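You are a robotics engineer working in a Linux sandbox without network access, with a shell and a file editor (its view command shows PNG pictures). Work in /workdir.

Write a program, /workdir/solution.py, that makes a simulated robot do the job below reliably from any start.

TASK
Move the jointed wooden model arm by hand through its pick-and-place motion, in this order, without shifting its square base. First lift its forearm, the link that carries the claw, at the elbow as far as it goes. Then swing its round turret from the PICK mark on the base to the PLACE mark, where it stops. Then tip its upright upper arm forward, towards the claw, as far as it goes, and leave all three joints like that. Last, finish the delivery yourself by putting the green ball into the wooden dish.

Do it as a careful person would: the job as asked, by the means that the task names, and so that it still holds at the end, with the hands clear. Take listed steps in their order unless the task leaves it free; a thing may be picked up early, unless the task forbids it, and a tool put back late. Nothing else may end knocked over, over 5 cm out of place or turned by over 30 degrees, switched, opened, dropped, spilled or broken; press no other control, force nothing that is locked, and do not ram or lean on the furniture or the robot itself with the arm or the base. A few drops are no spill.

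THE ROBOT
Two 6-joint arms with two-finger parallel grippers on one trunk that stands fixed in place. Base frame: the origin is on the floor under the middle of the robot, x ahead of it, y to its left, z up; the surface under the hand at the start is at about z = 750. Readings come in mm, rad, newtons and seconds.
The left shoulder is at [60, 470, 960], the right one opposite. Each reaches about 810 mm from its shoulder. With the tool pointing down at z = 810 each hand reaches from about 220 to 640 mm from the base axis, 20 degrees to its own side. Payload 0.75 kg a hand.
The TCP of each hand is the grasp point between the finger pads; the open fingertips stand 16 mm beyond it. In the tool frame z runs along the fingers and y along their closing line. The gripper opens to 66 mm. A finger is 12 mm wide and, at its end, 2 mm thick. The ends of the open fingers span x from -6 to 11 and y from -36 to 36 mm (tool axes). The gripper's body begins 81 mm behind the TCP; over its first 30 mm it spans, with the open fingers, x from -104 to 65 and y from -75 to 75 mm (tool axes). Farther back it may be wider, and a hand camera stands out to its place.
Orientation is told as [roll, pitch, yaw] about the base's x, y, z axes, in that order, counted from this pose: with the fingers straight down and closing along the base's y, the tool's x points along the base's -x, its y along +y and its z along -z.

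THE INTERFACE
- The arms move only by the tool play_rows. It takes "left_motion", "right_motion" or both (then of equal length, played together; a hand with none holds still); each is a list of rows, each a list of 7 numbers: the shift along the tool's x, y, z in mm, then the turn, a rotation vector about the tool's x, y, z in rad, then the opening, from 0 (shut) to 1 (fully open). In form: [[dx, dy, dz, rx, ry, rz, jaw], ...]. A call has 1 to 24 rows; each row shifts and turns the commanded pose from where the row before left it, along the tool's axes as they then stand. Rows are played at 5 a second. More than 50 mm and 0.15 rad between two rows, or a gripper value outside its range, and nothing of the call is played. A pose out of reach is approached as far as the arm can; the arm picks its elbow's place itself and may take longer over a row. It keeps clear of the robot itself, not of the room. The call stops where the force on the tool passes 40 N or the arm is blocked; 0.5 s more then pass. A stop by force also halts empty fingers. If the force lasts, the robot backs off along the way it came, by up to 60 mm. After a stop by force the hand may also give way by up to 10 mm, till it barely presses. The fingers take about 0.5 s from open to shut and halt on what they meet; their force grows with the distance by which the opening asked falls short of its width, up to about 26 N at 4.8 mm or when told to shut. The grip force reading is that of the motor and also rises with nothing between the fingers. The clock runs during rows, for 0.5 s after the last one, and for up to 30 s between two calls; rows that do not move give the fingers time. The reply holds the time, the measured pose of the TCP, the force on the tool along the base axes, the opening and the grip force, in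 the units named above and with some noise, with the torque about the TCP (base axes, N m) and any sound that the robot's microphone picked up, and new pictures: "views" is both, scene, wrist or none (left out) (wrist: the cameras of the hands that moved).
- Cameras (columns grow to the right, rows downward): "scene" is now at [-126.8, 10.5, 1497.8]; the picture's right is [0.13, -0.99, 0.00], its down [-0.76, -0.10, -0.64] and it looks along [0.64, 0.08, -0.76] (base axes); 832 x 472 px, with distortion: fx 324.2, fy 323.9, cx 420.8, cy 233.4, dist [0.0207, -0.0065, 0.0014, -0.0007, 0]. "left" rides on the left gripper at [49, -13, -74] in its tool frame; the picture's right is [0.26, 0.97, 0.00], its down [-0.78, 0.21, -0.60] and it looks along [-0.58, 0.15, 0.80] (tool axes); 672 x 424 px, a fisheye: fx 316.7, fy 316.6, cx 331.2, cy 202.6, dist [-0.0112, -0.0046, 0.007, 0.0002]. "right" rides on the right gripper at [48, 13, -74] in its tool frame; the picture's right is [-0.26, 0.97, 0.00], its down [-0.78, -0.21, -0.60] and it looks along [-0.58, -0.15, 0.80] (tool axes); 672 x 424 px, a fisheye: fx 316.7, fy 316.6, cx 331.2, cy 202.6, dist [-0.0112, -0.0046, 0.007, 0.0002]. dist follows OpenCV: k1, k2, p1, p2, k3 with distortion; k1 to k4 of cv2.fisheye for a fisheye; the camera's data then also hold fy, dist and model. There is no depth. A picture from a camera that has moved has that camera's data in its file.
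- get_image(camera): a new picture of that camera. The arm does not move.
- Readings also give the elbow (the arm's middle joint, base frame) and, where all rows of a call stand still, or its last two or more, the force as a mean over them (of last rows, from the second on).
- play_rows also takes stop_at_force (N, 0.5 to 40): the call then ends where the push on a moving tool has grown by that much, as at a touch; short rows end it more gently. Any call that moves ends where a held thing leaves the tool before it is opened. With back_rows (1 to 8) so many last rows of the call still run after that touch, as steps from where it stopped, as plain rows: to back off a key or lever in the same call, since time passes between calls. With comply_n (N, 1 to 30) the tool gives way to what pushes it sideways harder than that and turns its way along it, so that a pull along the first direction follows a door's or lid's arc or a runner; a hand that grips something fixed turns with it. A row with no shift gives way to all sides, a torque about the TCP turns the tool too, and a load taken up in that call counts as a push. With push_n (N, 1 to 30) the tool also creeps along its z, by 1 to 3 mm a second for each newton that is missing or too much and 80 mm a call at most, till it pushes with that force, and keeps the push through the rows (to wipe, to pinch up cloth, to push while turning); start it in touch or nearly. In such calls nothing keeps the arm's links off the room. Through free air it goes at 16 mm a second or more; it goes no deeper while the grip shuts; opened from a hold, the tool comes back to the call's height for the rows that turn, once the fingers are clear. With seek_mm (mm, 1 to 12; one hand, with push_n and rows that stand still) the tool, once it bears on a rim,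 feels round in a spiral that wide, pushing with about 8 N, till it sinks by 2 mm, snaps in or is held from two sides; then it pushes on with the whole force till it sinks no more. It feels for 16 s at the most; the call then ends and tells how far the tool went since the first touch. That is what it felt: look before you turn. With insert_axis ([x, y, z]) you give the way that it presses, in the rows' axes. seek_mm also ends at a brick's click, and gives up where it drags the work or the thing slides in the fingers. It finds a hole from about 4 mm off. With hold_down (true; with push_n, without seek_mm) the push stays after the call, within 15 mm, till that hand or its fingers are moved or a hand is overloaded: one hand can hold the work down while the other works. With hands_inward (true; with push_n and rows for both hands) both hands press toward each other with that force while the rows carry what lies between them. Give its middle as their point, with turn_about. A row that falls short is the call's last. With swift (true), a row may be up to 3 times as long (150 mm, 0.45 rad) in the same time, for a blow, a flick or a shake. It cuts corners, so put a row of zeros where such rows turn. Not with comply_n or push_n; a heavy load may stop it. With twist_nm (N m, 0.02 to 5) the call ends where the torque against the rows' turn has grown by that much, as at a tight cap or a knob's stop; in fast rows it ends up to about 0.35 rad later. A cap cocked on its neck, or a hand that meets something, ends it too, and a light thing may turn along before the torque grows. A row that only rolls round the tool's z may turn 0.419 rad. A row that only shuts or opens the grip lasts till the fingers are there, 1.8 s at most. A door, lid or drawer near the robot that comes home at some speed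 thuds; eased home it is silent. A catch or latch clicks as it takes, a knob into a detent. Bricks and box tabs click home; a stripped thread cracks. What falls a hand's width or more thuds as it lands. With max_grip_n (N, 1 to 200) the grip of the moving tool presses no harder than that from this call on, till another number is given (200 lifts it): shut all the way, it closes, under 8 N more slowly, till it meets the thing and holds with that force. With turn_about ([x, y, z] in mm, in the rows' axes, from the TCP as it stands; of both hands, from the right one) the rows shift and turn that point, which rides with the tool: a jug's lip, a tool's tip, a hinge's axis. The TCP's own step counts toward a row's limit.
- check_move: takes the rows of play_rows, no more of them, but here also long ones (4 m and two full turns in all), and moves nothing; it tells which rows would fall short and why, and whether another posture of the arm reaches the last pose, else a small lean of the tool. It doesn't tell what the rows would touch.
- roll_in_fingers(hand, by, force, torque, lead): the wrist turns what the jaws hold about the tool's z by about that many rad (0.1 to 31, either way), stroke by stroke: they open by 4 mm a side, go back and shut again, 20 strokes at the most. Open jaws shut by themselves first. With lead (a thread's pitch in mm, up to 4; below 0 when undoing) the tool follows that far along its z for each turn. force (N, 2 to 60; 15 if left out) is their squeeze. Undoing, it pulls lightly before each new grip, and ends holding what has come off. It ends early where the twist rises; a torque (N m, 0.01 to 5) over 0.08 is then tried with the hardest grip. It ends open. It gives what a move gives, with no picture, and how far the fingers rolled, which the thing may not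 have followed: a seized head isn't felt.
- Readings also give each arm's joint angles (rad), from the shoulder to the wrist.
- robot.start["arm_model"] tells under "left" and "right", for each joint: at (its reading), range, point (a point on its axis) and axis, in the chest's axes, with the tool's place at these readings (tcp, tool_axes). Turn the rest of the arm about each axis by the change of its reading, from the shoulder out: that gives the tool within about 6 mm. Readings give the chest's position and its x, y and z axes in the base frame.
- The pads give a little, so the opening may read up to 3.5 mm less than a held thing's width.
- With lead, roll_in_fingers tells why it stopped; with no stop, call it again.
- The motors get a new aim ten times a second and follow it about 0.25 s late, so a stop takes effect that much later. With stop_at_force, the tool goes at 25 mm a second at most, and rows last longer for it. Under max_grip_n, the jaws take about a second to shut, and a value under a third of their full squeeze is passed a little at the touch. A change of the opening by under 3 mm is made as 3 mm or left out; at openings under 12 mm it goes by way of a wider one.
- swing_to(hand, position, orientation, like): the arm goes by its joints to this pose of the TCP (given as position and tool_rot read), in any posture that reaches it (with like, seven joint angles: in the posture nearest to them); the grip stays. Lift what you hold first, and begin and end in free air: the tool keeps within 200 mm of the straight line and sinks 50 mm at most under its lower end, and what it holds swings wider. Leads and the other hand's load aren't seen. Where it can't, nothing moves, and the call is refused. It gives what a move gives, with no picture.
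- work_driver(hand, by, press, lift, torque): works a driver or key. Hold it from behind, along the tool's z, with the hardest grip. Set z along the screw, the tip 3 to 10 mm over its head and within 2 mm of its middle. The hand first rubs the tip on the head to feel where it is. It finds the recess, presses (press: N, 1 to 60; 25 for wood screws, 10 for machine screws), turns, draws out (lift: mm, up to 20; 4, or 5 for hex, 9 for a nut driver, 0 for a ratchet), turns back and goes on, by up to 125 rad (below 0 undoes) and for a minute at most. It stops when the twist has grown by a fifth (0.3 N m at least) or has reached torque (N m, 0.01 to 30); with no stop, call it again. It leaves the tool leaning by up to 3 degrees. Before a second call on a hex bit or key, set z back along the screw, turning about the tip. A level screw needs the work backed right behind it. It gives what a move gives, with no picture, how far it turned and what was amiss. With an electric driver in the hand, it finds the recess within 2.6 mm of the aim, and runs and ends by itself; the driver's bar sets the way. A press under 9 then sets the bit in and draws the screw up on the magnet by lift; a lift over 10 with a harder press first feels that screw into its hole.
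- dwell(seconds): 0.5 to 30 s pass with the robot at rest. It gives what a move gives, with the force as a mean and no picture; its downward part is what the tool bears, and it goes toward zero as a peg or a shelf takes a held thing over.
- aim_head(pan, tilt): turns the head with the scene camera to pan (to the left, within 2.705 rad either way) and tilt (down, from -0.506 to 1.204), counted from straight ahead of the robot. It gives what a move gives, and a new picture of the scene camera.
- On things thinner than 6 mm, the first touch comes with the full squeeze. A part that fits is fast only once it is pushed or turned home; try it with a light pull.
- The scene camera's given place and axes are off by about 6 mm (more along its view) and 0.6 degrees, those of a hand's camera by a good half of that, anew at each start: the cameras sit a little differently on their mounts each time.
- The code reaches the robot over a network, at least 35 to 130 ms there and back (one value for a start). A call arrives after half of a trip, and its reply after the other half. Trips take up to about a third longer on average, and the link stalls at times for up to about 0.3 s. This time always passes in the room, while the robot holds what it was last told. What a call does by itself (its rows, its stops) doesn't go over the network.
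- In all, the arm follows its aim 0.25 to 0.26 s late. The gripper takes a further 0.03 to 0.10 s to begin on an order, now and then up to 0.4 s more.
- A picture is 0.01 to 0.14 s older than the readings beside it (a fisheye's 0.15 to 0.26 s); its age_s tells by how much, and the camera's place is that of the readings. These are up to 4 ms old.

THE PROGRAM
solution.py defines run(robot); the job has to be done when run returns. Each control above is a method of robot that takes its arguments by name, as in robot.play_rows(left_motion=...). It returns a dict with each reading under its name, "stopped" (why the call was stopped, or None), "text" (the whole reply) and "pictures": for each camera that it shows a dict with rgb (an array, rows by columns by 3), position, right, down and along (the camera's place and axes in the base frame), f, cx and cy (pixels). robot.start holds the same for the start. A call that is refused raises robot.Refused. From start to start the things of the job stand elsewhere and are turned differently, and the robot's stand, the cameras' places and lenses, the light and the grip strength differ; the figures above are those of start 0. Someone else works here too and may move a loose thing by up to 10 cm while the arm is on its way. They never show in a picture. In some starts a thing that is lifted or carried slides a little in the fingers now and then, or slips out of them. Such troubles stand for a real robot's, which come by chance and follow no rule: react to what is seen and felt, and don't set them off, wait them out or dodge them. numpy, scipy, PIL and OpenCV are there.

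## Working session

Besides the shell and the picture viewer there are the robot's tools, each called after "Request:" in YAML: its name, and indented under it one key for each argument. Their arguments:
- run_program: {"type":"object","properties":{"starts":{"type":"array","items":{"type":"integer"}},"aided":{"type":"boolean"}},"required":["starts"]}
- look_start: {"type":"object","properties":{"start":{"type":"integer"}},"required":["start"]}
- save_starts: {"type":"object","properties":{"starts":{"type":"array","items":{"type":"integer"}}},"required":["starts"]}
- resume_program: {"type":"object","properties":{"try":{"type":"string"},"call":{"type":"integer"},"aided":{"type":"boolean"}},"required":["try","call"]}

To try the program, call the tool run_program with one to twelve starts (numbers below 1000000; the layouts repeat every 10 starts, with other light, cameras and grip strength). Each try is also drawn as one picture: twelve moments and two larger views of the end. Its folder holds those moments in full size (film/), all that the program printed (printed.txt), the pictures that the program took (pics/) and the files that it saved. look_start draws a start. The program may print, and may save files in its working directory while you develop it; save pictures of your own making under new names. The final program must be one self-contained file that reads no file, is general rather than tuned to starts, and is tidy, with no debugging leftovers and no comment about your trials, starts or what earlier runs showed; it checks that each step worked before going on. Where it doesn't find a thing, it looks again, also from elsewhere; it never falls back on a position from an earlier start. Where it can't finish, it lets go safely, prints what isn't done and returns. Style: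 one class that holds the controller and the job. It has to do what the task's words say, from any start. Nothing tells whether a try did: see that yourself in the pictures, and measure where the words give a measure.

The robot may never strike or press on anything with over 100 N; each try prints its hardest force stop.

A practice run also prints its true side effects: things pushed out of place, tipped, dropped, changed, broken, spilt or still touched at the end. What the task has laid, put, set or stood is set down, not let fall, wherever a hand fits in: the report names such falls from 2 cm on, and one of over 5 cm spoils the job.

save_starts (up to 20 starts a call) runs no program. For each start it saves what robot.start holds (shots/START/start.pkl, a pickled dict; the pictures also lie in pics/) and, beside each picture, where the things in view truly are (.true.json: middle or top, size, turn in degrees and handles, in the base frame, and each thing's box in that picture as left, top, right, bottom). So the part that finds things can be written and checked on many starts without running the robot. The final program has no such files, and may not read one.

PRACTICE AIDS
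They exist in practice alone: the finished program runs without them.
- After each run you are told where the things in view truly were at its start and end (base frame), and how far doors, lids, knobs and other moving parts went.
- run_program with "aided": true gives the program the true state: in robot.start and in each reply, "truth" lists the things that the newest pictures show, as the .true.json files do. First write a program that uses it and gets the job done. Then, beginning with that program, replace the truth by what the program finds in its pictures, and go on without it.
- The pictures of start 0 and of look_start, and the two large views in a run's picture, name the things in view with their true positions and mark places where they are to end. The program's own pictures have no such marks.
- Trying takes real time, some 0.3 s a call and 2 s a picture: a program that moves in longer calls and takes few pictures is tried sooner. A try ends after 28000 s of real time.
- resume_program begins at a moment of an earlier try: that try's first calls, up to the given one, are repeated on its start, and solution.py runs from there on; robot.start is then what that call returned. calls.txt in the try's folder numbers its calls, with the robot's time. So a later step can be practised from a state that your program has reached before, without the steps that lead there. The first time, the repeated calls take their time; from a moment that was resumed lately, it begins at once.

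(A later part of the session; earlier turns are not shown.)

```bash
cd /workdir && ls . src dev runs && wc -l src/*.py dev/*.py && cat src/a_geometry.py src/b_kinematics.py
```

```text
.:
dev
pics
runs
shots
solution.py
src
start0
view

dev:
cam.py
core.py
e1.py
e10.py
e2.py
e3.py
e4.py
e5.py
e6.py
e7.py
e8.py
e9.py
fit.py
g1.py
g10.py
g11.py
g2.py
g3.py
g4.py
g5.py
g6.py
g7.py
g8.py
g9.py
lib.py
lib2.py
mk.sh
mont.py

runs:
002_start4
003_start4
004_start4
005_start4
006_start6
007_start4
008_start1
009_start1
010_start1
010_start2
010_start6
011_start1
011_start14
011_start2
011_start6

src:
a_geometry.py
b_kinematics.py
c_pictures.py
d_model.py
   71 src/a_geometry.py
   77 src/b_kinematics.py
   93 src/c_pictures.py
  131 src/d_model.py
   21 dev/cam.py
   10 dev/core.py
   27 dev/e1.py
   17 dev/e10.py
   25 dev/e2.py
   18 dev/e3.py
   10 dev/e4.py
   19 dev/e5.py
   15 dev/e6.py
   17 dev/e7.py
   27 dev/e8.py
   16 dev/e9.py
  104 dev/fit.py
   26 dev/g1.py
   41 dev/g10.py
    9 dev/g11.py
   32 dev/g2.py
   10 dev/g3.py
   11 dev/g4.py
   21 dev/g5.py
   11 dev/g6.py
   30 dev/g7.py
   44 dev/g8.py
   12 dev/g9.py
   79 dev/lib.py
   26 dev/lib2.py
   14 dev/mont.py
 1064 total
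"""Move the wooden model arm through its pick-and-place motion, then put the green ball in the dish.

The left hand pinches the model's forearm across its edges and leads it along each joint's arc.
The wrist supplies the torque, so the light base is hardly pushed. The right hand carries the ball.
Lengths are in mm. The robot's joints are in rad, every other angle is in degrees.
"""
import warnings
from types import SimpleNamespace

import cv2
import numpy as np
from scipy.optimize import least_squares
from scipy.spatial.transform import Rotation

TABLE_Z = 750.0
UP = np.array([0.0, 0.0, 1.0])


# ---------------------------------------------------------------------------------- geometry

def unit(v):
    v = np.asarray(v, float)
    return v / np.linalg.norm(v, axis=-1, keepdims=True)


def pose(position=(0, 0, 0), turn=(0, 0, 0)):
    """A 4 x 4 pose from a position and a rotation vector in degrees or a rotation matrix."""
    turn = np.asarray(turn, float)
    result = np.eye(4)
    result[:3, :3] = turn if turn.ndim == 2 else cv2.Rodrigues(np.radians(turn))[0]
    result[:3, 3] = position
    return result


def inverse(t):
    return pose(-t[:3, 3] @ t[:3, :3], t[:3, :3].T)


def apply(t, points):
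    return np.asarray(points, float) @ t[:3, :3].T + t[:3, 3]


def turn_of(t):
    """The rotation vector of a pose, in degrees."""
    return np.degrees(Rotation.from_matrix(t[:3, :3]).as_rotvec())


def difference(a, b):
    """The shift and the turn, along the fixed axes, that take pose b to pose a."""
    return np.r_[a[:3, 3] - b[:3, 3], turn_of(a[:3, :3] @ b[:3, :3].T)]


def displaced(t, change):
    return pose(t[:3, 3] + change[:3], pose(turn=change[3:6])[:3, :3] @ t[:3, :3])


def tool_pose(position, fingers, camera_side):
    """The tool pose with the fingers along one direction and the camera towards another."""
    z = unit(fingers)
    x = unit(camera_side - z * (z @ camera_side))
    return pose(position, np.c_[x, np.cross(z, x), z])


def circle(count):
    angles = np.linspace(0, 2 * np.pi, count, endpoint=False)
    return np.c_[np.cos(angles), np.sin(angles)]


def hull(points):
    return cv2.convexHull(np.asarray(points, np.float32), returnPoints=False).ravel()


# -------------------------------------------------------------------------------- the robot's arms

MOVING = [0, 1, 3, 4, 5, 6]                  # the six joints among the seven readings
FINGERS_DOWN = np.diag([-1.0, 1.0, -1.0])    # the tool's axes at zero roll, pitch and yaw
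# How far the command leads each joint while it turns backwards and forwards: friction and sag.
LEAD = np.array([[-3, -42, -13, -6, -6, -3], [3, -5, 2, 3, 1, 3]]) * 1e-3
LEAD_RANGE = np.array([6, 18, 14, 10, 12, 0]) * 1e-3
# The outline of the open fingers as the right hand's camera sees them, in the tool's frame.
FINGER_OUTLINE = np.array([
    [[14.7, -50.7, -20.6], [7.2, -33.0, 18.1], [-2.7, -32.5, 17.3], [-15.3, -36.3, -15.2]],
    [[-22.4, 38.6, -41.6], [-2.5, 33.2, 17.3], [7.5, 33.5, 18.2], [18.0, 57.6, -35.3]]])


def describe_arm(start, name):
    """An arm's kinematics, with room for its command and for what is learnt about its errors."""
    model = start["arm_model"][name]
    chest = pose(start["chest position"], np.transpose(start["chest axes"]))
    tool_axes = Rotation.from_matrix(chest[:3, :3] @ np.transpose(model["tool_axes"])).as_matrix()
    return SimpleNamespace(
        name=name, at=np.array(model["at"])[MOVING], limits=np.array(model["range"])[MOVING].T,
        points=apply(chest, model["point"])[MOVING], axes=unit(model["axis"])[MOVING] @ chest[:3, :3].T,
        tool=pose(apply(chest, model["tcp"]), tool_axes),
        fingers=FINGER_OUTLINE if name == "right" else FINGER_OUTLINE[:, ::-1] * (1, -1, 1),
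        command=None, jaw=1.0, lead=LEAD.copy(), offsets=np.zeros(6), mount=np.zeros(6))


def forward(arm, joints, with_slopes=False):
    """The tool's pose at these joint angles, and if asked how it shifts and turns with each."""
    turns = Rotation.from_rotvec(arm.axes * (joints - arm.at)[:, None]).as_matrix()
    chain, axes, points = np.eye(4), [], []
    for axis, point, turn in zip(arm.axes, arm.points, turns):
        axes.append(chain[:3, :3] @ axis)
        points.append(apply(chain, point))
        chain = chain @ pose(point - turn @ point, turn)
    tool = chain @ arm.tool
    if not with_slopes:
        return tool
    return tool, np.c_[np.cross(axes, tool[:3, 3] - points), np.degrees(axes)].T


def solve(arm, goal, joints):
    """The joint angles near the given ones that put the tool at the goal, or None."""
    weights = np.array([1, 1, 1, 3, 3, 3])
    for _ in range(60):
        tool, slopes = forward(arm, joints, with_slopes=True)
        error, slopes = weights * difference(goal, tool), weights[:, None] * slopes
        if np.linalg.norm(error) < 0.02:
            return joints
        step = np.linalg.solve(slopes.T @ slopes + 4 * np.eye(6), slopes.T @ error)
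        joints = joints + step * min(1, 0.3 / np.abs(step).max())
    return None


def plan_line(arm, joints, goal, pace):
    """Joint angles along a straight way to the goal, `pace` mm apart, or None if there is no such way.

    The last joint rolls the way round that keeps it inside its range.
    """
    start = forward(arm, joints)
    shift, axis = goal[:3, 3] - start[:3, 3], np.cross(start[:3, 2], goal[:3, 2])
    angle = np.degrees(np.arctan2(np.linalg.norm(axis), start[:3, 2] @ goal[:3, 2]))
    change = np.r_[shift, axis * angle / (np.linalg.norm(axis) + 1e-12)]
    count = int(max(np.linalg.norm(shift), 3.5 * angle) / pace) + 1
    path = [joints]
    for target in [displaced(start, change * (i + 1) / count) for i in range(count)] + [goal]:
        path.append(solve(arm, target, path[-1]))
        if path[-1] is None:
            return None
    path = np.delete(path, -2, axis=0)
    roll = np.clip((path[-1, 5] + np.pi) % (2 * np.pi) - np.pi, *(0.98 * arm.limits[:, 5]))
    path[:, 5] = np.linspace(joints[5], roll, count + 1)
    if (path[1:] < arm.limits[0] + 0.03).any() or (path[1:] > arm.limits[1] - 0.03).any():
        return None
    rows = max(count, int(np.ceil(abs(roll - joints[5]) / (0.007 * pace))))
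    return np.transpose([np.interp(np.linspace(0, count, rows + 1), np.arange(count + 1), q) for q in path.T])[1:]
```

```bash
cd /workdir && cat src/c_pictures.py src/d_model.py dev/core.py
```

```text
# ---------------------------------------------------------------------------------- pictures

def read_picture(data):
    """A picture with its lens, its camera's pose as read, and maps of what each pixel looks like."""
    rgb = cv2.GaussianBlur(data["rgb"].astype(np.float32), (0, 0), 0.7)
    brightness = rgb.mean(2)
    grey = rgb[brightness >= np.median(brightness)]
    cast = np.median(grey / grey.mean(1, keepdims=True), axis=0)
    red, green, blue = np.moveaxis(rgb / np.clip(cast, 0.85, 1.15), 2, 0)
    total = red + green + blue + 30
    axes = Rotation.from_matrix(np.c_[data["right"], data["down"], data["along"]]).as_matrix()
    return SimpleNamespace(
        rgb=rgb, pose=pose(data["position"], axes), fisheye=data.get("model") == "fisheye",
        focus=np.array([data["f"], data.get("fy", data["f"])]), centre=np.array([data["cx"], data["cy"]]),
        dist=np.array(data.get("dist", np.zeros(5)), float),
        wood=np.clip((red - blue) / total / 0.2, 0.15, 1.15),
        green=np.clip((green - np.maximum(red, blue)) / total / 0.15, 0.1, 1.1),
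        dark=-np.log(brightness + 10))


def project(picture, camera, points):
    """The pixels at which a camera at this pose sees the points."""
    x, y, z = np.moveaxis((np.asarray(points, float) - camera[:3, 3]) @ camera[:3, :3], -1, 0)
    k = picture.dist
    if picture.fisheye:
        radius = np.hypot(x, y) + 1e-9
        angle = np.arctan2(radius, z)
        scale = angle * np.polyval(np.r_[k[3::-1], 1], np.minimum(angle, 1.3) ** 2) / radius
        u, v = x * scale, y * scale
    else:
        x, y = x / np.maximum(z, 1), y / np.maximum(z, 1)
        r2 = x * x + y * y
        scale = np.polyval([k[4], k[1], k[0], 1], np.minimum(r2, 2.5))
        u = x * scale + 2 * k[2] * x * y + k[3] * (r2 + 2 * x * x)
        v = y * scale + 2 * k[3] * x * y + k[2] * (r2 + 2 * y * y)
    return np.stack([u, v], -1) * picture.focus + picture.centre


def sample(image, pixels):
    pixels = np.asarray(pixels, np.float32)
    return cv2.remap(image, pixels[..., 0], pixels[..., 1], cv2.INTER_LINEAR)


def find_edges(picture, inside, pixels, normals, reach):
    """How far along each normal the map `inside` drops, and whether it does so clearly."""
    offsets = np.arange(-reach - 4, reach + 4.1, 0.5)
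    line = pixels[:, None] + offsets[:, None] * normals[:, None]
    level, colour = sample(inside, line), sample(picture.rgb, line)
    drop = level[:, :-8] - level[:, 8:]
    contrast = np.linalg.norm(colour[:, 5:-3] - colour[:, 3:-5], axis=2)
    offsets, rows = offsets[4:-4], np.arange(len(pixels))
    score = drop * (1 - 0.4 * np.abs(offsets) / (reach + 2))
    best = 4 + score[:, 4:-4].argmax(1)
    peak = (contrast * (np.abs(np.arange(len(offsets)) - best[:, None]) <= 3)).argmax(1).clip(1)
    before, at, after = (contrast[rows, peak + i] for i in (-1, 0, 1))
    fraction = np.clip(0.5 * (before - after) / np.minimum(before - 2 * at + after, -1e-6), -1, 1)
    return offsets[peak] + 0.5 * fraction, drop[rows, best] > 0.3


def fit_outline(picture, inside, outline, spread, reach, hidden=None):
    """Lay an outline on the picture's edges by changing its parameters, which start at zero.

    outline(x) gives a function from parameters to the pixels of the points that make the outline
    at x, and their outward normals. spread is how uncertain each parameter is, and reach how many
    pixels the outline may be off. The result tells the share of the outline that lies on an edge.
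    """
    x, prior = np.zeros(len(spread)), 1 / np.asarray(spread, float) ** 2
    height, width = inside.shape
    for reach in [r for r in (40, 30, 24, 18, 12, 8, 5) if r <= reach] + [4, 3, 3, 3]:
        pixels_at, normals = outline(x)
        pixels = pixels_at(x)
        seen = ((pixels > 4) & (pixels < (width - 5, height - 5))).all(1)
        if hidden is not None and seen.any():
            seen &= sample(hidden, pixels[None])[0] < 0.5
        if seen.sum() < 12:
            return SimpleNamespace(x=x, share=0.0, count=0, information=np.diag(prior))
        offsets, clear = find_edges(picture, inside, pixels, normals, reach)
        edges, scale = pixels + offsets[:, None] * normals, max(0.6, reach / 6)
        error = -offsets
        slopes = np.array([((pixels_at(x + 0.01 * d) - pixels) * normals).sum(1) / 0.01 for d in np.eye(len(x))])
        for _ in range(4):
            weight = (seen & clear) / (1 + (error / scale) ** 2) ** (1 if reach > 4 else 2) / (2.5 * scale) ** 2
            information = (slopes * weight) @ slopes.T
            x = x - np.linalg.solve(information + np.diag(prior), slopes @ (weight * error) + prior * x)
            error = ((pixels_at(x) - edges) * normals).sum(1)
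    count = int((seen & clear & (np.abs(error) < 1.2)).sum())
    return SimpleNamespace(x=x, share=count / seen.sum(), count=count, information=information)


def normals_of(tangents):
    return unit(tangents[:, ::-1] * (1, -1))


# -------------------------------------------------------------------------------- the wooden model
# Its frame stands on the table under the middle of the base, x towards PICK and z up. Its state is
# x, y, z and yaw of that frame, then the turret's swing, the upper arm's lean and the forearm's lift.

SWING, LEAN, LIFT = 0, 1, 2
REST_ANGLES = np.array([0.0, 5.0, 22.0])
STOP_ANGLES = np.array([90.0, 30.0, 50.0])
BASE_SIDE, BASE_TOP = 200.0, 24.0


def base_pose(state):
    return pose(state[:3], (0, 0, state[3]))


def link_poses(angles):
    """The base, the turret, the upper arm and the forearm in the model's frame."""
    turret = pose(turn=(0, 0, -angles[SWING]))
    upper_arm = turret @ pose((0, 0, 80), (0, angles[LEAN], 0))
    return np.array([np.eye(4), turret, upper_arm, upper_arm @ pose((0, 0, 110), (0, 10 - angles[LIFT], 0))])


def build_model():
    """The parts as prisms: their faces, and points on their edges with the two faces that meet there."""
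    def rounded(corners, radius, count=16):
        return (np.array(corners)[:, None] + radius * circle(count)).reshape(-1, 2)

    corner = BASE_SIDE / 2 - 6
    prisms = [  # link, axis, section, extent along the axis
        (0, 2, rounded(corner * np.array([(-1, -1), (1, -1), (1, 1), (-1, 1)]), 6), (3, BASE_TOP)),
        (1, 2, rounded([(0, 0)], 45, 24), (25, 31)),
        (1, 2, rounded([(-34, 0)], 6, 12), (31, 81)),
        (1, 1, np.r_[rounded([(0, 80)], 16), [(-16, 31), (16, 31)]], (-18, 18)),
        (2, 1, rounded([(0, 0), (0, 110)], 11), (-11.2, 11.2)),
        (3, 1, rounded([(0, 0), (135, 0)], 9.1), (-5, 5)),
        (3, 1, np.array([(115, 17), (132, 31), (196, -46), (179, -60)]), (-24, 24))]
    solids, marks = [], []
    for number, (link, axis, section, (low, high)) in enumerate(prisms):
        section = section[hull(section)].astype(float)
        sides = np.roll(section, -1, 0) - section
        normals, corners = (np.insert(v, axis, 0, axis=1) for v in (normals_of(sides), section))
        sides, along = np.insert(sides, axis, 0, axis=1), np.eye(3)[axis]
        solids.append((link, np.r_[normals, [along, -along]], np.r_[(normals * corners).sum(1), high, -low]))
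        if number == len(prisms) - 1:   # the claw's box only hides things
            break
        for i, (start, side, normal) in enumerate(zip(corners, sides, normals)):
            for origin, edge, other in ((start + low * along, side, -along), (start + high * along, side, along),
                                        (start + low * along, (high - low) * along, normals[i - 1])):
                count = max(1, int(np.linalg.norm(edge) / 4))
                marks += [(link, origin + (k + 0.5) / count * edge, unit(edge), normal, other) for k in range(count)]
    links, points, *directions = map(np.array, zip(*marks))
    return SimpleNamespace(solids=solids, links=links, points=points, directions=directions)


def model_points(model, angles, chosen):
    frames = link_poses(angles)[model.links[chosen]]
    return np.einsum("nij,nj->ni", frames[:, :3, :3], model.points[chosen]) + frames[:, :3, 3]


def model_silhouette(model, angles, eye):
    """Which edge points lie on the model's silhouette as seen from the eye, and the way out at each."""
    frames = link_poses(angles)
    rays = model_points(model, angles, slice(None)) - eye
    along, first, second = (np.einsum("nij,nj->ni", frames[model.links, :3, :3], d) for d in model.directions)
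    chosen = np.flatnonzero((rays * first).sum(1) * (rays * second).sum(1) < 0)
    out = unit(np.cross(rays[chosen], along[chosen]))
    out *= np.sign((out * (first + second)[chosen]).sum(1))[:, None]
    free = np.ones(len(chosen), bool)
    for link, normals, limits in model.solids:
        room = limits - normals @ apply(inverse(frames[link]), eye)
        for beside in (0.002, 0.01):
            rate = (unit(rays[chosen]) + beside * out) @ frames[link, :3, :3] @ normals.T + 1e-12
            free &= np.where(rate < 0, room / rate, 0).max(1) >= np.where(rate > 0, room / rate, 1e9).min(1)
    return chosen[free], along[chosen[free]], out[free]


def fit_model(picture, camera, model, base, angles, spread, reach, hidden=None):
    """Fit the base's pose (a shift and a turn in its own frame) and the three angles to a picture."""
    def camera_at(x):
        return inverse(base @ pose(x[:3], x[3:6])) @ camera

    def outline(x):
        eye = camera_at(x)
        chosen, along, out = model_silhouette(model, angles + x[6:], eye[:3, 3])
        points = model_points(model, angles + x[6:], chosen)
        pixels = project(picture, eye, points)
        normals = normals_of(project(picture, eye, points + 0.1 * along) - pixels)
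        normals *= np.sign(((project(picture, eye, points + out) - pixels) * normals).sum(1))[:, None]
        return lambda y: project(picture, camera_at(y), model_points(model, angles + y[6:], chosen)), normals

    fit = fit_outline(picture, picture.wood, outline, spread, reach, hidden)
    fit.base, fit.angles = base @ pose(fit.x[:3], fit.x[3:6]), angles + fit.x[6:]
    return fit


def plan_view(picture, camera, inside, height, cell):
    """A map resampled on a level plane in front of the robot, and the place of each of its cells."""
    places = np.stack(np.meshgrid(np.arange(180, 850, cell), np.arange(-650, 650, cell), [height]), -1)[:, :, 0]
    return sample(inside, project(picture, camera, places)), places


def best_places(score, places, count, apart):
    """The places of the highest peaks of a score, with their cells."""
    score = score.copy()
    for _ in range(count):
        cell = np.unravel_index(score.argmax(), score.shape)
        yield places[cell], cell
        score[np.linalg.norm(places - places[cell], axis=2) < apart] = -np.inf


def contrast_kernel(distance, inner, outer):
    """A filter that takes the mean within `inner` less the mean of a ring from `outer` on."""
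    core, ring = distance <= inner, (distance >= outer) & (distance <= 1.25 * outer)
    return (core / core.sum() - ring / ring.sum()).astype(np.float32)


def find_model(picture, model):
    """The model's state from a picture of the whole table, or None."""
    wood, places = plan_view(picture, picture.pose, picture.wood, TABLE_Z + BASE_TOP, 5.0)
    grid = np.stack(np.meshgrid(*[np.arange(-200, 201, 5.0)] * 2, [0]), -1)[:, :, 0]
    yaws = np.arange(0, 90, 10)
    scores = np.array([
        cv2.filter2D(wood, -1, contrast_kernel(np.abs(apply(pose(turn=(0, 0, -yaw)), grid)).max(2), 95, 110))
        for yaw in yaws])
    fits = [fit_model(picture, picture.pose, model, pose((*place[:2], TABLE_Z), (0, 0, yaw)), REST_ANGLES,
                      (10, 10, 3, 0.6, 0.6, 6, 3, 3, 5), 8)
            for place, cell in best_places(scores.max(0), places, 3, 120)
            for yaw in yaws[scores[:, cell[0], cell[1]].argmax()] + np.array([-180, -90, 0, 90])]
    best = max(fits, key=lambda fit: fit.share)
    return np.r_[best.base[:2, 3], TABLE_Z, turn_of(best.base)[2], best.angles] if best.share > 0.5 else None

import glob,pickle,time,json,sys
exec(''.join(open(f).read() for f in sorted(glob.glob('/workdir/src/*.py'))))
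np.set_printoptions(precision=2,suppress=True,linewidth=170)
from PIL import Image
def load(f):
    d=json.load(open(f[:-4]+'.json')); d['rgb']=np.array(Image.open(f).convert('RGB')); return d
def truth(f): return {t['name']:t for t in json.load(open(f[:-4]+'.true.json'))['things']}
def grid(ims,cols,out):
    ims=ims+[0*ims[0]]*(-len(ims)%cols)
    Image.fromarray(np.concatenate([np.concatenate(ims[i:i+cols],1) for i in range(0,len(ims),cols)])).save(out)
```

```bash
cd /workdir && for f in lib.py lib2.py e8.py e10.py g8.py g9.py g10.py mk.sh mont.py; do echo "#### $f"; cat dev/$f; done
```

```text
#### lib.py
import numpy as np, pickle, cv2
from scipy.spatial.transform import Rotation as Rot
np.set_printoptions(precision=1, suppress=True, linewidth=160)
R0=np.diag([-1.,1,-1])
def rot_of(rpy): return Rot.from_euler('xyz',rpy).as_matrix()@R0
def rpy_of(R): return Rot.from_matrix(R@R0).as_euler('xyz')
def unit(v):
    v=np.asarray(v,float); return v/np.linalg.norm(v)
def frame(z,xhint):
    z=unit(z); x=np.asarray(xhint,float); x=unit(x-z*(x@z)); return np.c_[x,np.cross(z,x),z]
class Dev:
    def __init__(s,robot):
        s.r=robot; s.last=robot.start; s.n=0
        s.cmd={h:s.pose(h) for h in('left','right')}
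        s.jaw={h:min(1,s.last[h+'_finger_gap']/66) for h in('left','right')}
        s.log=[]
    def pose(s,h): return np.array(s.last[h+'_position'],float),rot_of(s.last[h+'_tool_rot'])
    def show(s,h,tag=''):
        l=s.last
        print(tag,h,'t',l['time'],'p',np.array(l[h+'_position']),'cmd',s.cmd[h][0],'rpy',np.degrees(l[h+'_tool_rot']),'F',l[h+'_wrist_force'],'T',l[h+'_wrist_torque'],'gap',l[h+'_finger_gap'],l[h+'_grasp_force'],'q',l[h+'_joint angles'],'stop',l['stopped'])
    def rows(s,h,p,R=None,jaw=None,step=30,astep=0.12,n=None):
        p0,Ra=s.cmd[h]; R=Ra if R is None else R; p=np.asarray(p,float)
        jaw=s.jaw[h] if jaw is None else jaw
        rv=Rot.from_matrix(Ra.T@R).as_rotvec()
        n=n or int(max(1,np.ceil(np.linalg.norm(p-p0)/step),np.ceil(np.linalg.norm(rv)/astep)))
        out=[];Rc=Ra
        for i in range(n):
            out.append([*map(float,Rc.T@(p-p0)/n),*map(float,rv/n),float(jaw)]); Rc=Rc@Rot.from_rotvec(rv/n).as_matrix()
        s.cmd[h]=(p,R); s.jaw[h]=jaw
        return out
    def go(s,h,p,R=None,jaw=None,step=30,astep=0.12,n=None,hold=0,**kw):
        rows=s.rows(h,p,R,jaw,step,astep,n); rows+=[[0,0,0,0,0,0,s.jaw[h]]]*hold
        for i in range(0,len(rows),24):
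            s.last=s.r.play_rows(**{h+'_motion':rows[i:i+24]},**kw)
            if s.last['stopped']: print('STOP',s.last['stopped']); break
        return s.last
    def pic(s,cam,tag):
        d=dict(s.last); d.update(s.r.get_image(camera=cam)); p=d['pictures'][cam]; s.truth=d.get('truth')
        pickle.dump(d,open(f'{tag}_{cam}.pkl','wb'))
        return p
class Kin:
    IDX=[0,1,3,4,5,6]
    def __init__(s,start,h):
        m=start['arm_model'][h]; C=np.array(start['chest axes']).T; c=np.array(start['chest position'])
        s.q0=np.array(m['at'])[s.IDX]; s.rng=np.array(m['range'])[s.IDX]
        s.pt=np.array(m['point'])[s.IDX]@C.T+c; s.ax=np.array(m['axis'])[s.IDX]@C.T; s.ax/=np.linalg.norm(s.ax,axis=1)[:,None]
        s.tcp=C@m['tcp']+c; s.Rt=Rot.from_matrix(C@np.array(m['tool_axes']).T).as_matrix()
    def fk(s,q,jac=False):
        R=np.eye(3); t=np.zeros(3); A=[];P=[]
        Rs=Rot.from_rotvec(s.ax*(np.asarray(q)-s.q0)[:,None]).as_matrix()
        for i in range(6):
            A.append(R@s.ax[i]); P.append(R@s.pt[i]+t)
            t=t+R@(s.pt[i]-Rs[i]@s.pt[i]); R=R@Rs[i]
        p=R@s.tcp+t
        if jac:
            A=np.array(A);P=np.array(P)
            return p,R@s.Rt,np.r_[np.cross(A,p-P).T,A.T],P
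        return p,R@s.Rt
    def ik(s,p,R,q):
        q=np.array(q,float)
        for i in range(60):
            p1,R1,J,_=s.fk(q,True)
            e=np.r_[p-p1,200*Rot.from_matrix(R@R1.T).as_rotvec()]; J[3:]*=200
            if np.linalg.norm(e)<1e-3: break
            d=np.linalg.solve(J.T@J+4*np.eye(6),J.T@e); q=q+d*min(1,0.3/np.abs(d).max())
        return q,np.linalg.norm(e)
def joints(l,h): return np.array(l[h+'_joint angles'])[Kin.IDX]
def tr(l):
    T={t['name']:t for t in l.get('truth') or []}
    o=[T[n]['now'] if n in T else None for n in('wooden forearm','wooden turret','wooden upper arm')]
    if 'wooden turret' in T: o+=[T['wooden turret']['pivot']]
    if 'wooden forearm' in T: o+=[T['wooden forearm']['axis'],T['wooden forearm']['pivot']]
    if 'wooden arm' in T: o+=[T['wooden arm']['yaw'],T['wooden arm']['tilt']]
    return o
def swing(d,K,h,p,R,q0):
    q,e=K.ik(np.array(p,float),R,q0); print('swing',np.round(q,2).tolist(),round(e,2))
    d.last=d.r.swing_to(hand=h,position=list(map(float,p)),orientation=list(map(float,rpy_of(R))),like=[float(v) for v in np.insert(q,2,0)])
    d.cmd[h]=(np.array(p,float),R)
    print([l for l in d.last['text'].split('\n') if not l.startswith(('left_','right_','chest','head'))],joints(d.last,h).tolist())
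#### lib2.py
import warnings; warnings.simplefilter('ignore')
class Fine:
    LO=np.array([-3.5,-46,-14,-7,-2,-3])*1e-3; HI=np.array([3.5,-5,0,-1,7,2])*1e-3
    def __init__(s,d,h):
        s.d=d; s.h=h; s.K=Kin(d.r.start,h); s.Er=np.eye(3); s.Et=np.zeros(3); s.lo=s.LO.copy(); s.hi=s.HI.copy()
    def q(s): return s.K.ik(*s.d.pose(s.h),joints(s.d.last,s.h))[0]
    def true(s):
        p,R=s.d.pose(s.h); return p+s.Et,s.Er@R
    def calib(s,M,B,j,tag,sig_j=(.01,.01,.01)):
        s.d.last=s.d.r.dwell(seconds=0.7)
        pic=s.d.pic(s.h,tag); c=to_model(Cam(pic),B); R0,p0=c.R,c.p
        r=fit(M,c,j,sig_j=sig_j); W=rz(-90)
        s.Er=W@c.R@R0.T@W.T; p,R=s.d.pose(s.h); cp=np.array(pic['position'])
        s.Et=W@c.p+B+s.Er@(p-cp)-p
        print('calib',tag,np.round(r['x'],2).tolist(),r['good'],r['tot'],'Et',s.Et)
        return r
    def step(s,p,R,n=None,jaw=None,extra=0,**kw):
        q=s.q(); qc=s.K.ik(*s.d.cmd[s.h],q)[0]; qd,e=s.K.ik(p-s.Et,s.Er.T@R,q)
        dq=qd-q; off=np.where(dq>0.001,s.hi,np.where(dq<-0.001,s.lo,np.clip(qc-q,s.lo,s.hi)))
        s.d.go(s.h,*s.K.fk(qd+off+extra),n=n,jaw=jaw,**kw)
        s.err=s.true()[0]-p; s.rerr=np.degrees(Rot.from_matrix(s.true()[1]@R.T).as_rotvec())
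        s.e=(qd+off+extra-s.q())*1000
def tr2(l):
    T={t['name']:t for t in l.get('truth') or []}
    g=lambda n,k:T[n][k] if n in T else None
    return [g('wooden forearm','now'),g('wooden turret','now'),g('wooden upper arm','now'),g('wooden turret','pivot'),g('wooden arm','yaw'),g('wooden arm','tilt'),g('wooden turret','axis')]
#### e8.py
def run(robot):
    d=Dev(robot); h='left'; F=Fine(d,h); K=F.K; M=Model()
    T={t['name']:t for t in robot.start['truth']}; B=np.array(T['wooden turret']['pivot'])-(0,0,27)
    E=B+(0,-110*np.sin(np.radians(5)),80+110*np.cos(np.radians(5)))
    def pose(lift,L,depth,dz=0):
        a=np.radians(lift-15); u=np.array([0,-np.cos(a),np.sin(a)])
        return E+L*u+(depth,0,dz),frame((1,0,0),u)
    def rec(tag): print(tag,F.err,F.rerr,np.round(F.e),d.last[h+'_finger_gap'],d.last[h+'_grasp_force'],d.last[h+'_wrist_torque'][0],d.last['stopped'] or '',tr2(d.last))
    L=55
    p,R=pose(21.9,L,-70)
    swing(d,K,h,p,frame((1,0,0),(0,0,1)),[1,0.5,1.8,-1.9,1.2,-0.7])
    F.calib(M,B,(0,5,21.9),'a')
    F.step(p,R); rec('roll')
    F.step(*pose(21.9,L,-40)); rec('n')
    F.calib(M,B,(0,5,21.9),'b')
    F.step(*pose(21.9,L,0,-6)); rec('in')
    F.step(*pose(21.9,L,8,-2)); rec('in')
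    F.step(*pose(21.9,L,8,0)); rec('in')
    d.pic(h,'c'); d.pic('scene','c')
    d.go(h,*d.cmd[h],jaw=0,hold=2); rec('grip')
    d.pic(h,'d')
    for a in np.arange(23,57,1.5):
        p,R=pose(a,L,8); p2,_=pose(min(a-2,50),L,8)
        F.step(p2,R); rec(f'a{a}')
    d.pic(h,'e'); d.pic('scene','e')
    d.go(h,*d.cmd[h],jaw=1,hold=2); rec('open')
    F.step(*pose(50,L,-70)); rec('out')
#### e10.py
def run(robot):
    d=Dev(robot); h='left'; F=Fine(d,h); K=F.K
    T={t['name']:t for t in robot.start['truth']}; B=np.array(T['wooden turret']['pivot'])-(0,0,27)
    pickle.dump({k:v for k,v in robot.start.items()},open('start.pkl','wb'))
    d.go('right',(230,-330,1080))
    n=[0]
    def snap():
        d.last=robot.dwell(seconds=0.7); d.pic(h,f'v{n[0]:02d}'); n[0]+=1
        D=pickle.load(open(f'v{n[0]-1:02d}_left.pkl','rb')); D['cmd']=d.cmd[h]; D['B']=B; pickle.dump(D,open(f'v{n[0]-1:02d}_left.pkl','wb'))
    def pose(yaw,pitch,roll,back,Z,side):
        z=rz(-yaw)@[np.cos(np.radians(pitch)),0,-np.sin(np.radians(pitch))]
        R=frame(z,(0,0,1))@rz(roll)
        return B+(0,0,Z)+rz(-yaw)@(0,-side,0)-back*z,R
    swing(d,K,h,*pose(0,15,0,130,190,20),[1,0.5,1.8,1.2,-1.0,2.2]); snap()
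    for a in [(0,0,0,80,200,40),(0,0,45,90,200,40),(0,0,90,80,200,60),(0,0,0,110,220,20),(20,0,0,90,200,30),(30,0,30,90,200,30),(45,0,60,90,200,30),(60,0,90,90,200,40),(60,0,170,90,200,40),(60,0,270,90,200,0),(60,0,360,90,200,10),(75,0,340,90,200,20),(90,0,360,90,200,20),(90,0,320,90,200,20),(90,10,360,130,220,0),(45,10,340,110,200,0),(20,0,290,110,200,0),(0,0,270,110,200,0)]:
        d.go(h,*pose(*a),step=20,astep=0.12)
        if a[2]!=170: snap()
#### g8.py
import sys,glob,time,pickle; sys.path.insert(0,'dev')
from lib import *
from fit import *
from scipy.optimize import least_squares
np.set_printoptions(precision=2)
M=Model(); W=rz(-90)
def grav(K,q):
    p,R,J,P=K.fk(q,True); A=J[3:].T
    pts=[(1,(P[1]+P[2])/2,.8),(2,P[2]*.6+P[4]*.4,.8),(3,P[2]*.2+P[4]*.8,.4),(5,p-120*R[:,2],.9)]
    t=np.zeros(6)
    for l,c,m in pts:
        for i in range(l+1): t[i]+=np.cross(c-P[i],(0,0,-9.81e-3*m))@A[i]
    return t
def predict(K,v,x):
    q=v['q']+np.radians(x[:6])+np.radians(np.r_[0,x[15:19],0])*v['g']+np.radians(x[19:25])*v['s']
    p,R=K.fk(q); p0,R0=K.fk(v['q'])
    Rc=R@R0.T@v['R0']@Rot.from_rotvec(np.radians(x[6:9])).as_matrix(); pc=p+R@(R0.T@(v['p0']-p0)+x[9:12])
    Y=rz(x[25])
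    return Y@W.T@Rc,Y@W.T@(pc-v['B']-x[12:15])
def err(K,v,x):
    R,p=predict(K,v,x); return np.r_[np.degrees(Rot.from_matrix(v['R']@R.T).as_rotvec()),v['p']-p]
def solve(K,V,sig):
    f=lambda z:np.concatenate([v['L']@err(K,v,z*sig) for v in V]+[z])
    return least_squares(f,np.zeros(len(sig)),loss='soft_l1',f_scale=2).x*sig
if __name__=='__main__':
  for run in sorted(glob.glob('runs/011_*')):
    st=pickle.load(open(run+'/start.pkl','rb')); K=Kin(st,'left'); print(run); V=[]
    for f in sorted(glob.glob(run+'/v*_left.pkl')+glob.glob(run.replace('011','010')+'/v*_left.pkl')):
        d=pickle.load(open(f,'rb')); c=Cam(d['pictures']['left']); q=K.ik(np.array(d['left_position']),rot_of(d['left_tool_rot']),joints(d,'left'))[0]
        g=grav(K,q); V.append(dict(f=f,c=c,q=q,g=g,s=np.tanh(g/0.1),R0=c.R,p0=c.p,B=d['B']))
    sig=np.r_[[2]*6,[.5]*3,[4]*3,[1]*3,[.3]*4,[1e-3]*6,.2]
    x=None
    for it in range(3):
        G=[]
        for v in V:
            c=v['c']; c.R,c.p=predict(K,v,np.zeros(26) if x is None else x)
            r=fit(M,c,(0,5,21.9),sig_j=(.01,.01,.01),**({} if x is None else dict(reach=(8,6,4,3,3,3))))
            if r and r['good']>0.5*r['tot']:
                C=np.linalg.inv(r['H'][:6,:6]+1e-3*np.eye(6))+np.diag([.1**2]*3+[.4**2]*3)
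                v.update(R=c.R,p=c.p,L=np.linalg.cholesky(np.linalg.inv(C)).T,n=(r['good'],r['tot'])); G.append(v)
        x=solve(K,G,sig)
    pickle.dump((K,G),open(f'/tmp/G{run.split("start")[1]}.pkl','wb'))
    print('off',x[:6],'mount',x[6:12],'base',x[12:15],x[25],'sag',x[15:19])
    for v in G: print(v['f'][5:8],v['f'][-12:-9],err(K,v,x),v['n'],round(np.linalg.norm(v['L']@err(K,v,x)),1),v['g'])
#### g9.py
import sys; sys.path.insert(0,'dev')
from g8 import *
def perr(K,v,x):
    R,p=predict(K,v,x); P=np.array([0,0,200.]); return v['R']@R.T@(P-p)+v['p']-P
for s in (1,2,6,14):
    K,G=pickle.load(open(f'/tmp/G{s}.pkl','rb'))
    for name,sig in (('plain',np.r_[[2]*6,[.5]*3,[4]*3,[10]*3,[1e-3]*4,[1e-3]*6,3]),('sag',np.r_[[2]*6,[.5]*3,[4]*3,[10]*3,.03,.03,.5,.5,[1e-3]*6,3]),('lash',np.r_[[2]*6,[.5]*3,[4]*3,[10]*3,[1e-3]*4,[1e-3]*3,.4,.4,1e-3,3]),('both',np.r_[[2]*6,[.5]*3,[4]*3,[10]*3,.03,.03,.5,.5,[1e-3]*3,.4,.4,1e-3,3])):
        x=solve(K,G,sig); e=np.array([perr(K,v,x) for v in G])
        print(s,name,np.sqrt((e**2).mean(0)),np.abs(e).max(0),'off',x[:6],'m',x[6:12],'b',x[12:15],'sag',x[15:19],x[22:24])
        G1=[v for v in G if v['f'][5:8]=='011']
        x=solve(K,[v for v in G1 if v['f'][-11:-9] in('00','01','03','07','12','14')],sig); e=np.array([perr(K,v,x) for v in G1 if v['f'][-11:-9] not in('16','17')])
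        print('    few',np.sqrt((e**2).mean(0)),np.abs(e).max(0),'m',x[6:12])
#### g10.py
import sys,glob,pickle; sys.path.insert(0,'dev')
exec(open('src/a_geometry.py').read()+open('src/c_pictures.py').read())
from lib import rot_of
np.set_printoptions(precision=2)
data=[]
for s in range(20):
    st=pickle.load(open(f'shots/{s}/start.pkl','rb'))
    for h in ('left','right'):
        p=read_picture(st['pictures'][h]); T=pose(st[h+'_position'],rot_of(st[h+'_tool_rot'])); data.append((s,h,p,inverse(T)@p.pose))
print(data[0][3],data[1][3],np.std([d[3] for d in data[::2]],0))
def back(p,cam,uv,ax,val):
    f=lambda z:project(p,cam,np.insert(z,ax,val))-uv
    return np.insert(least_squares(f,[0,0.] if ax==1 else [0,0]).x,ax,val)
s,h,p,cam=data[3]
F=np.array([[back(p,cam,(150,230),1,-42),back(p,cam,(243.3,165.3),2,16),back(p,cam,(254,188.7),2,16),back(p,cam,(240.7,290),1,-33)],
            [back(p,cam,(511,290),1,33),back(p,cam,(444.7,145.3),2,16),back(p,cam,(444,116.7),2,16),back(p,cam,(550,136.7),1,40)]])
print(F)
def pts(F,h):
    u=np.linspace(0.12,0.88,10)[:,None,None,None]
    P=(F[:,:-1]*(1-u)+F[:,1:]*u).reshape(-1,3); T=np.broadcast_to(F[:,1:]-F[:,:-1],(10,2,3,3)).reshape(-1,3)
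    return (P,T) if h=='right' else (P*(1,-1,1),-T*(1,-1,1))
def mount(p,cam,F,h):
    P,T=pts(F,h)
    def outline(x):
        at=lambda x:project(p,cam,P-x)
        return at,normals_of(project(p,cam,P-x+0.01*T)-at(x))
    return fit_outline(p,p.dark,outline,[4,4,4],30)
for it in range(4):
    R=[mount(p,cam,F,h) for s,h,p,cam in data]
    good=[i for i,r in enumerate(R) if r.share>0.7]
    print(it,len(good),np.mean([R[i].x for i in good],0),np.std([R[i].x for i in good],0),np.mean([R[i].share for i in good]))
    obs=[]
    for i in good:
        s,h,p,cam=data[i]; P,T=pts(F,h); uv=project(p,cam,P-R[i].x); n=normals_of(project(p,cam,P-R[i].x+0.01*T)-uv)
        o,ok=find_edges(p,p.dark,uv,n,4); obs.append((p,cam,h,R[i].x,uv+o[:,None]*n,n,ok))
    f=lambda z:np.concatenate([((project(p,cam,pts(F+z.reshape(2,4,3),h)[0]-x)-e)*n).sum(1)[ok] for p,cam,h,x,e,n,ok in obs]+[z/0.7])
    F=F+least_squares(f,np.zeros(24),loss='soft_l1',f_scale=0.5).x.reshape(2,4,3)
    F-=np.mean([R[i].x*((1,-1,1) if data[i][1]=='left' else 1) for i in good],0)
print(np.round(F,1).tolist())
for (s,h,p,cam) in data:
    r=mount(p,cam,F,h); print(s,h,r.x,round(r.share,2),end=' | ' if h=='left' else '\n')
#### mk.sh
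cd /workdir
(cat dev/lib.py; grep -v '^np.set_print' dev/cam.py; grep -v '^from cam' dev/fit.py; cat dev/lib2.py; cat dev/$1.py) > solution.py
#### mont.py
import sys
from PIL import Image
def mont(files,out,cols=2,scale=1.0,crop=None):
    ims=[Image.open(f).convert('RGB') for f in files]
    if crop: ims=[i.crop(crop) for i in ims]
    ims=[i.resize((int(i.width*scale),int(i.height*scale)),Image.LANCZOS) for i in ims]
    w=max(i.width for i in ims);h=max(i.height for i in ims)
    rows=(len(ims)+cols-1)//cols
    M=Image.new('RGB',(w*cols,h*rows))
    for k,i in enumerate(ims): M.paste(i,((k%cols)*w,(k//cols)*h))
    M.save(out)
if __name__=='__main__':
    out=sys.argv[1];cols=int(sys.argv[2]);sc=float(sys.argv[3])
    mont(sys.argv[4:],out,cols,sc)
```

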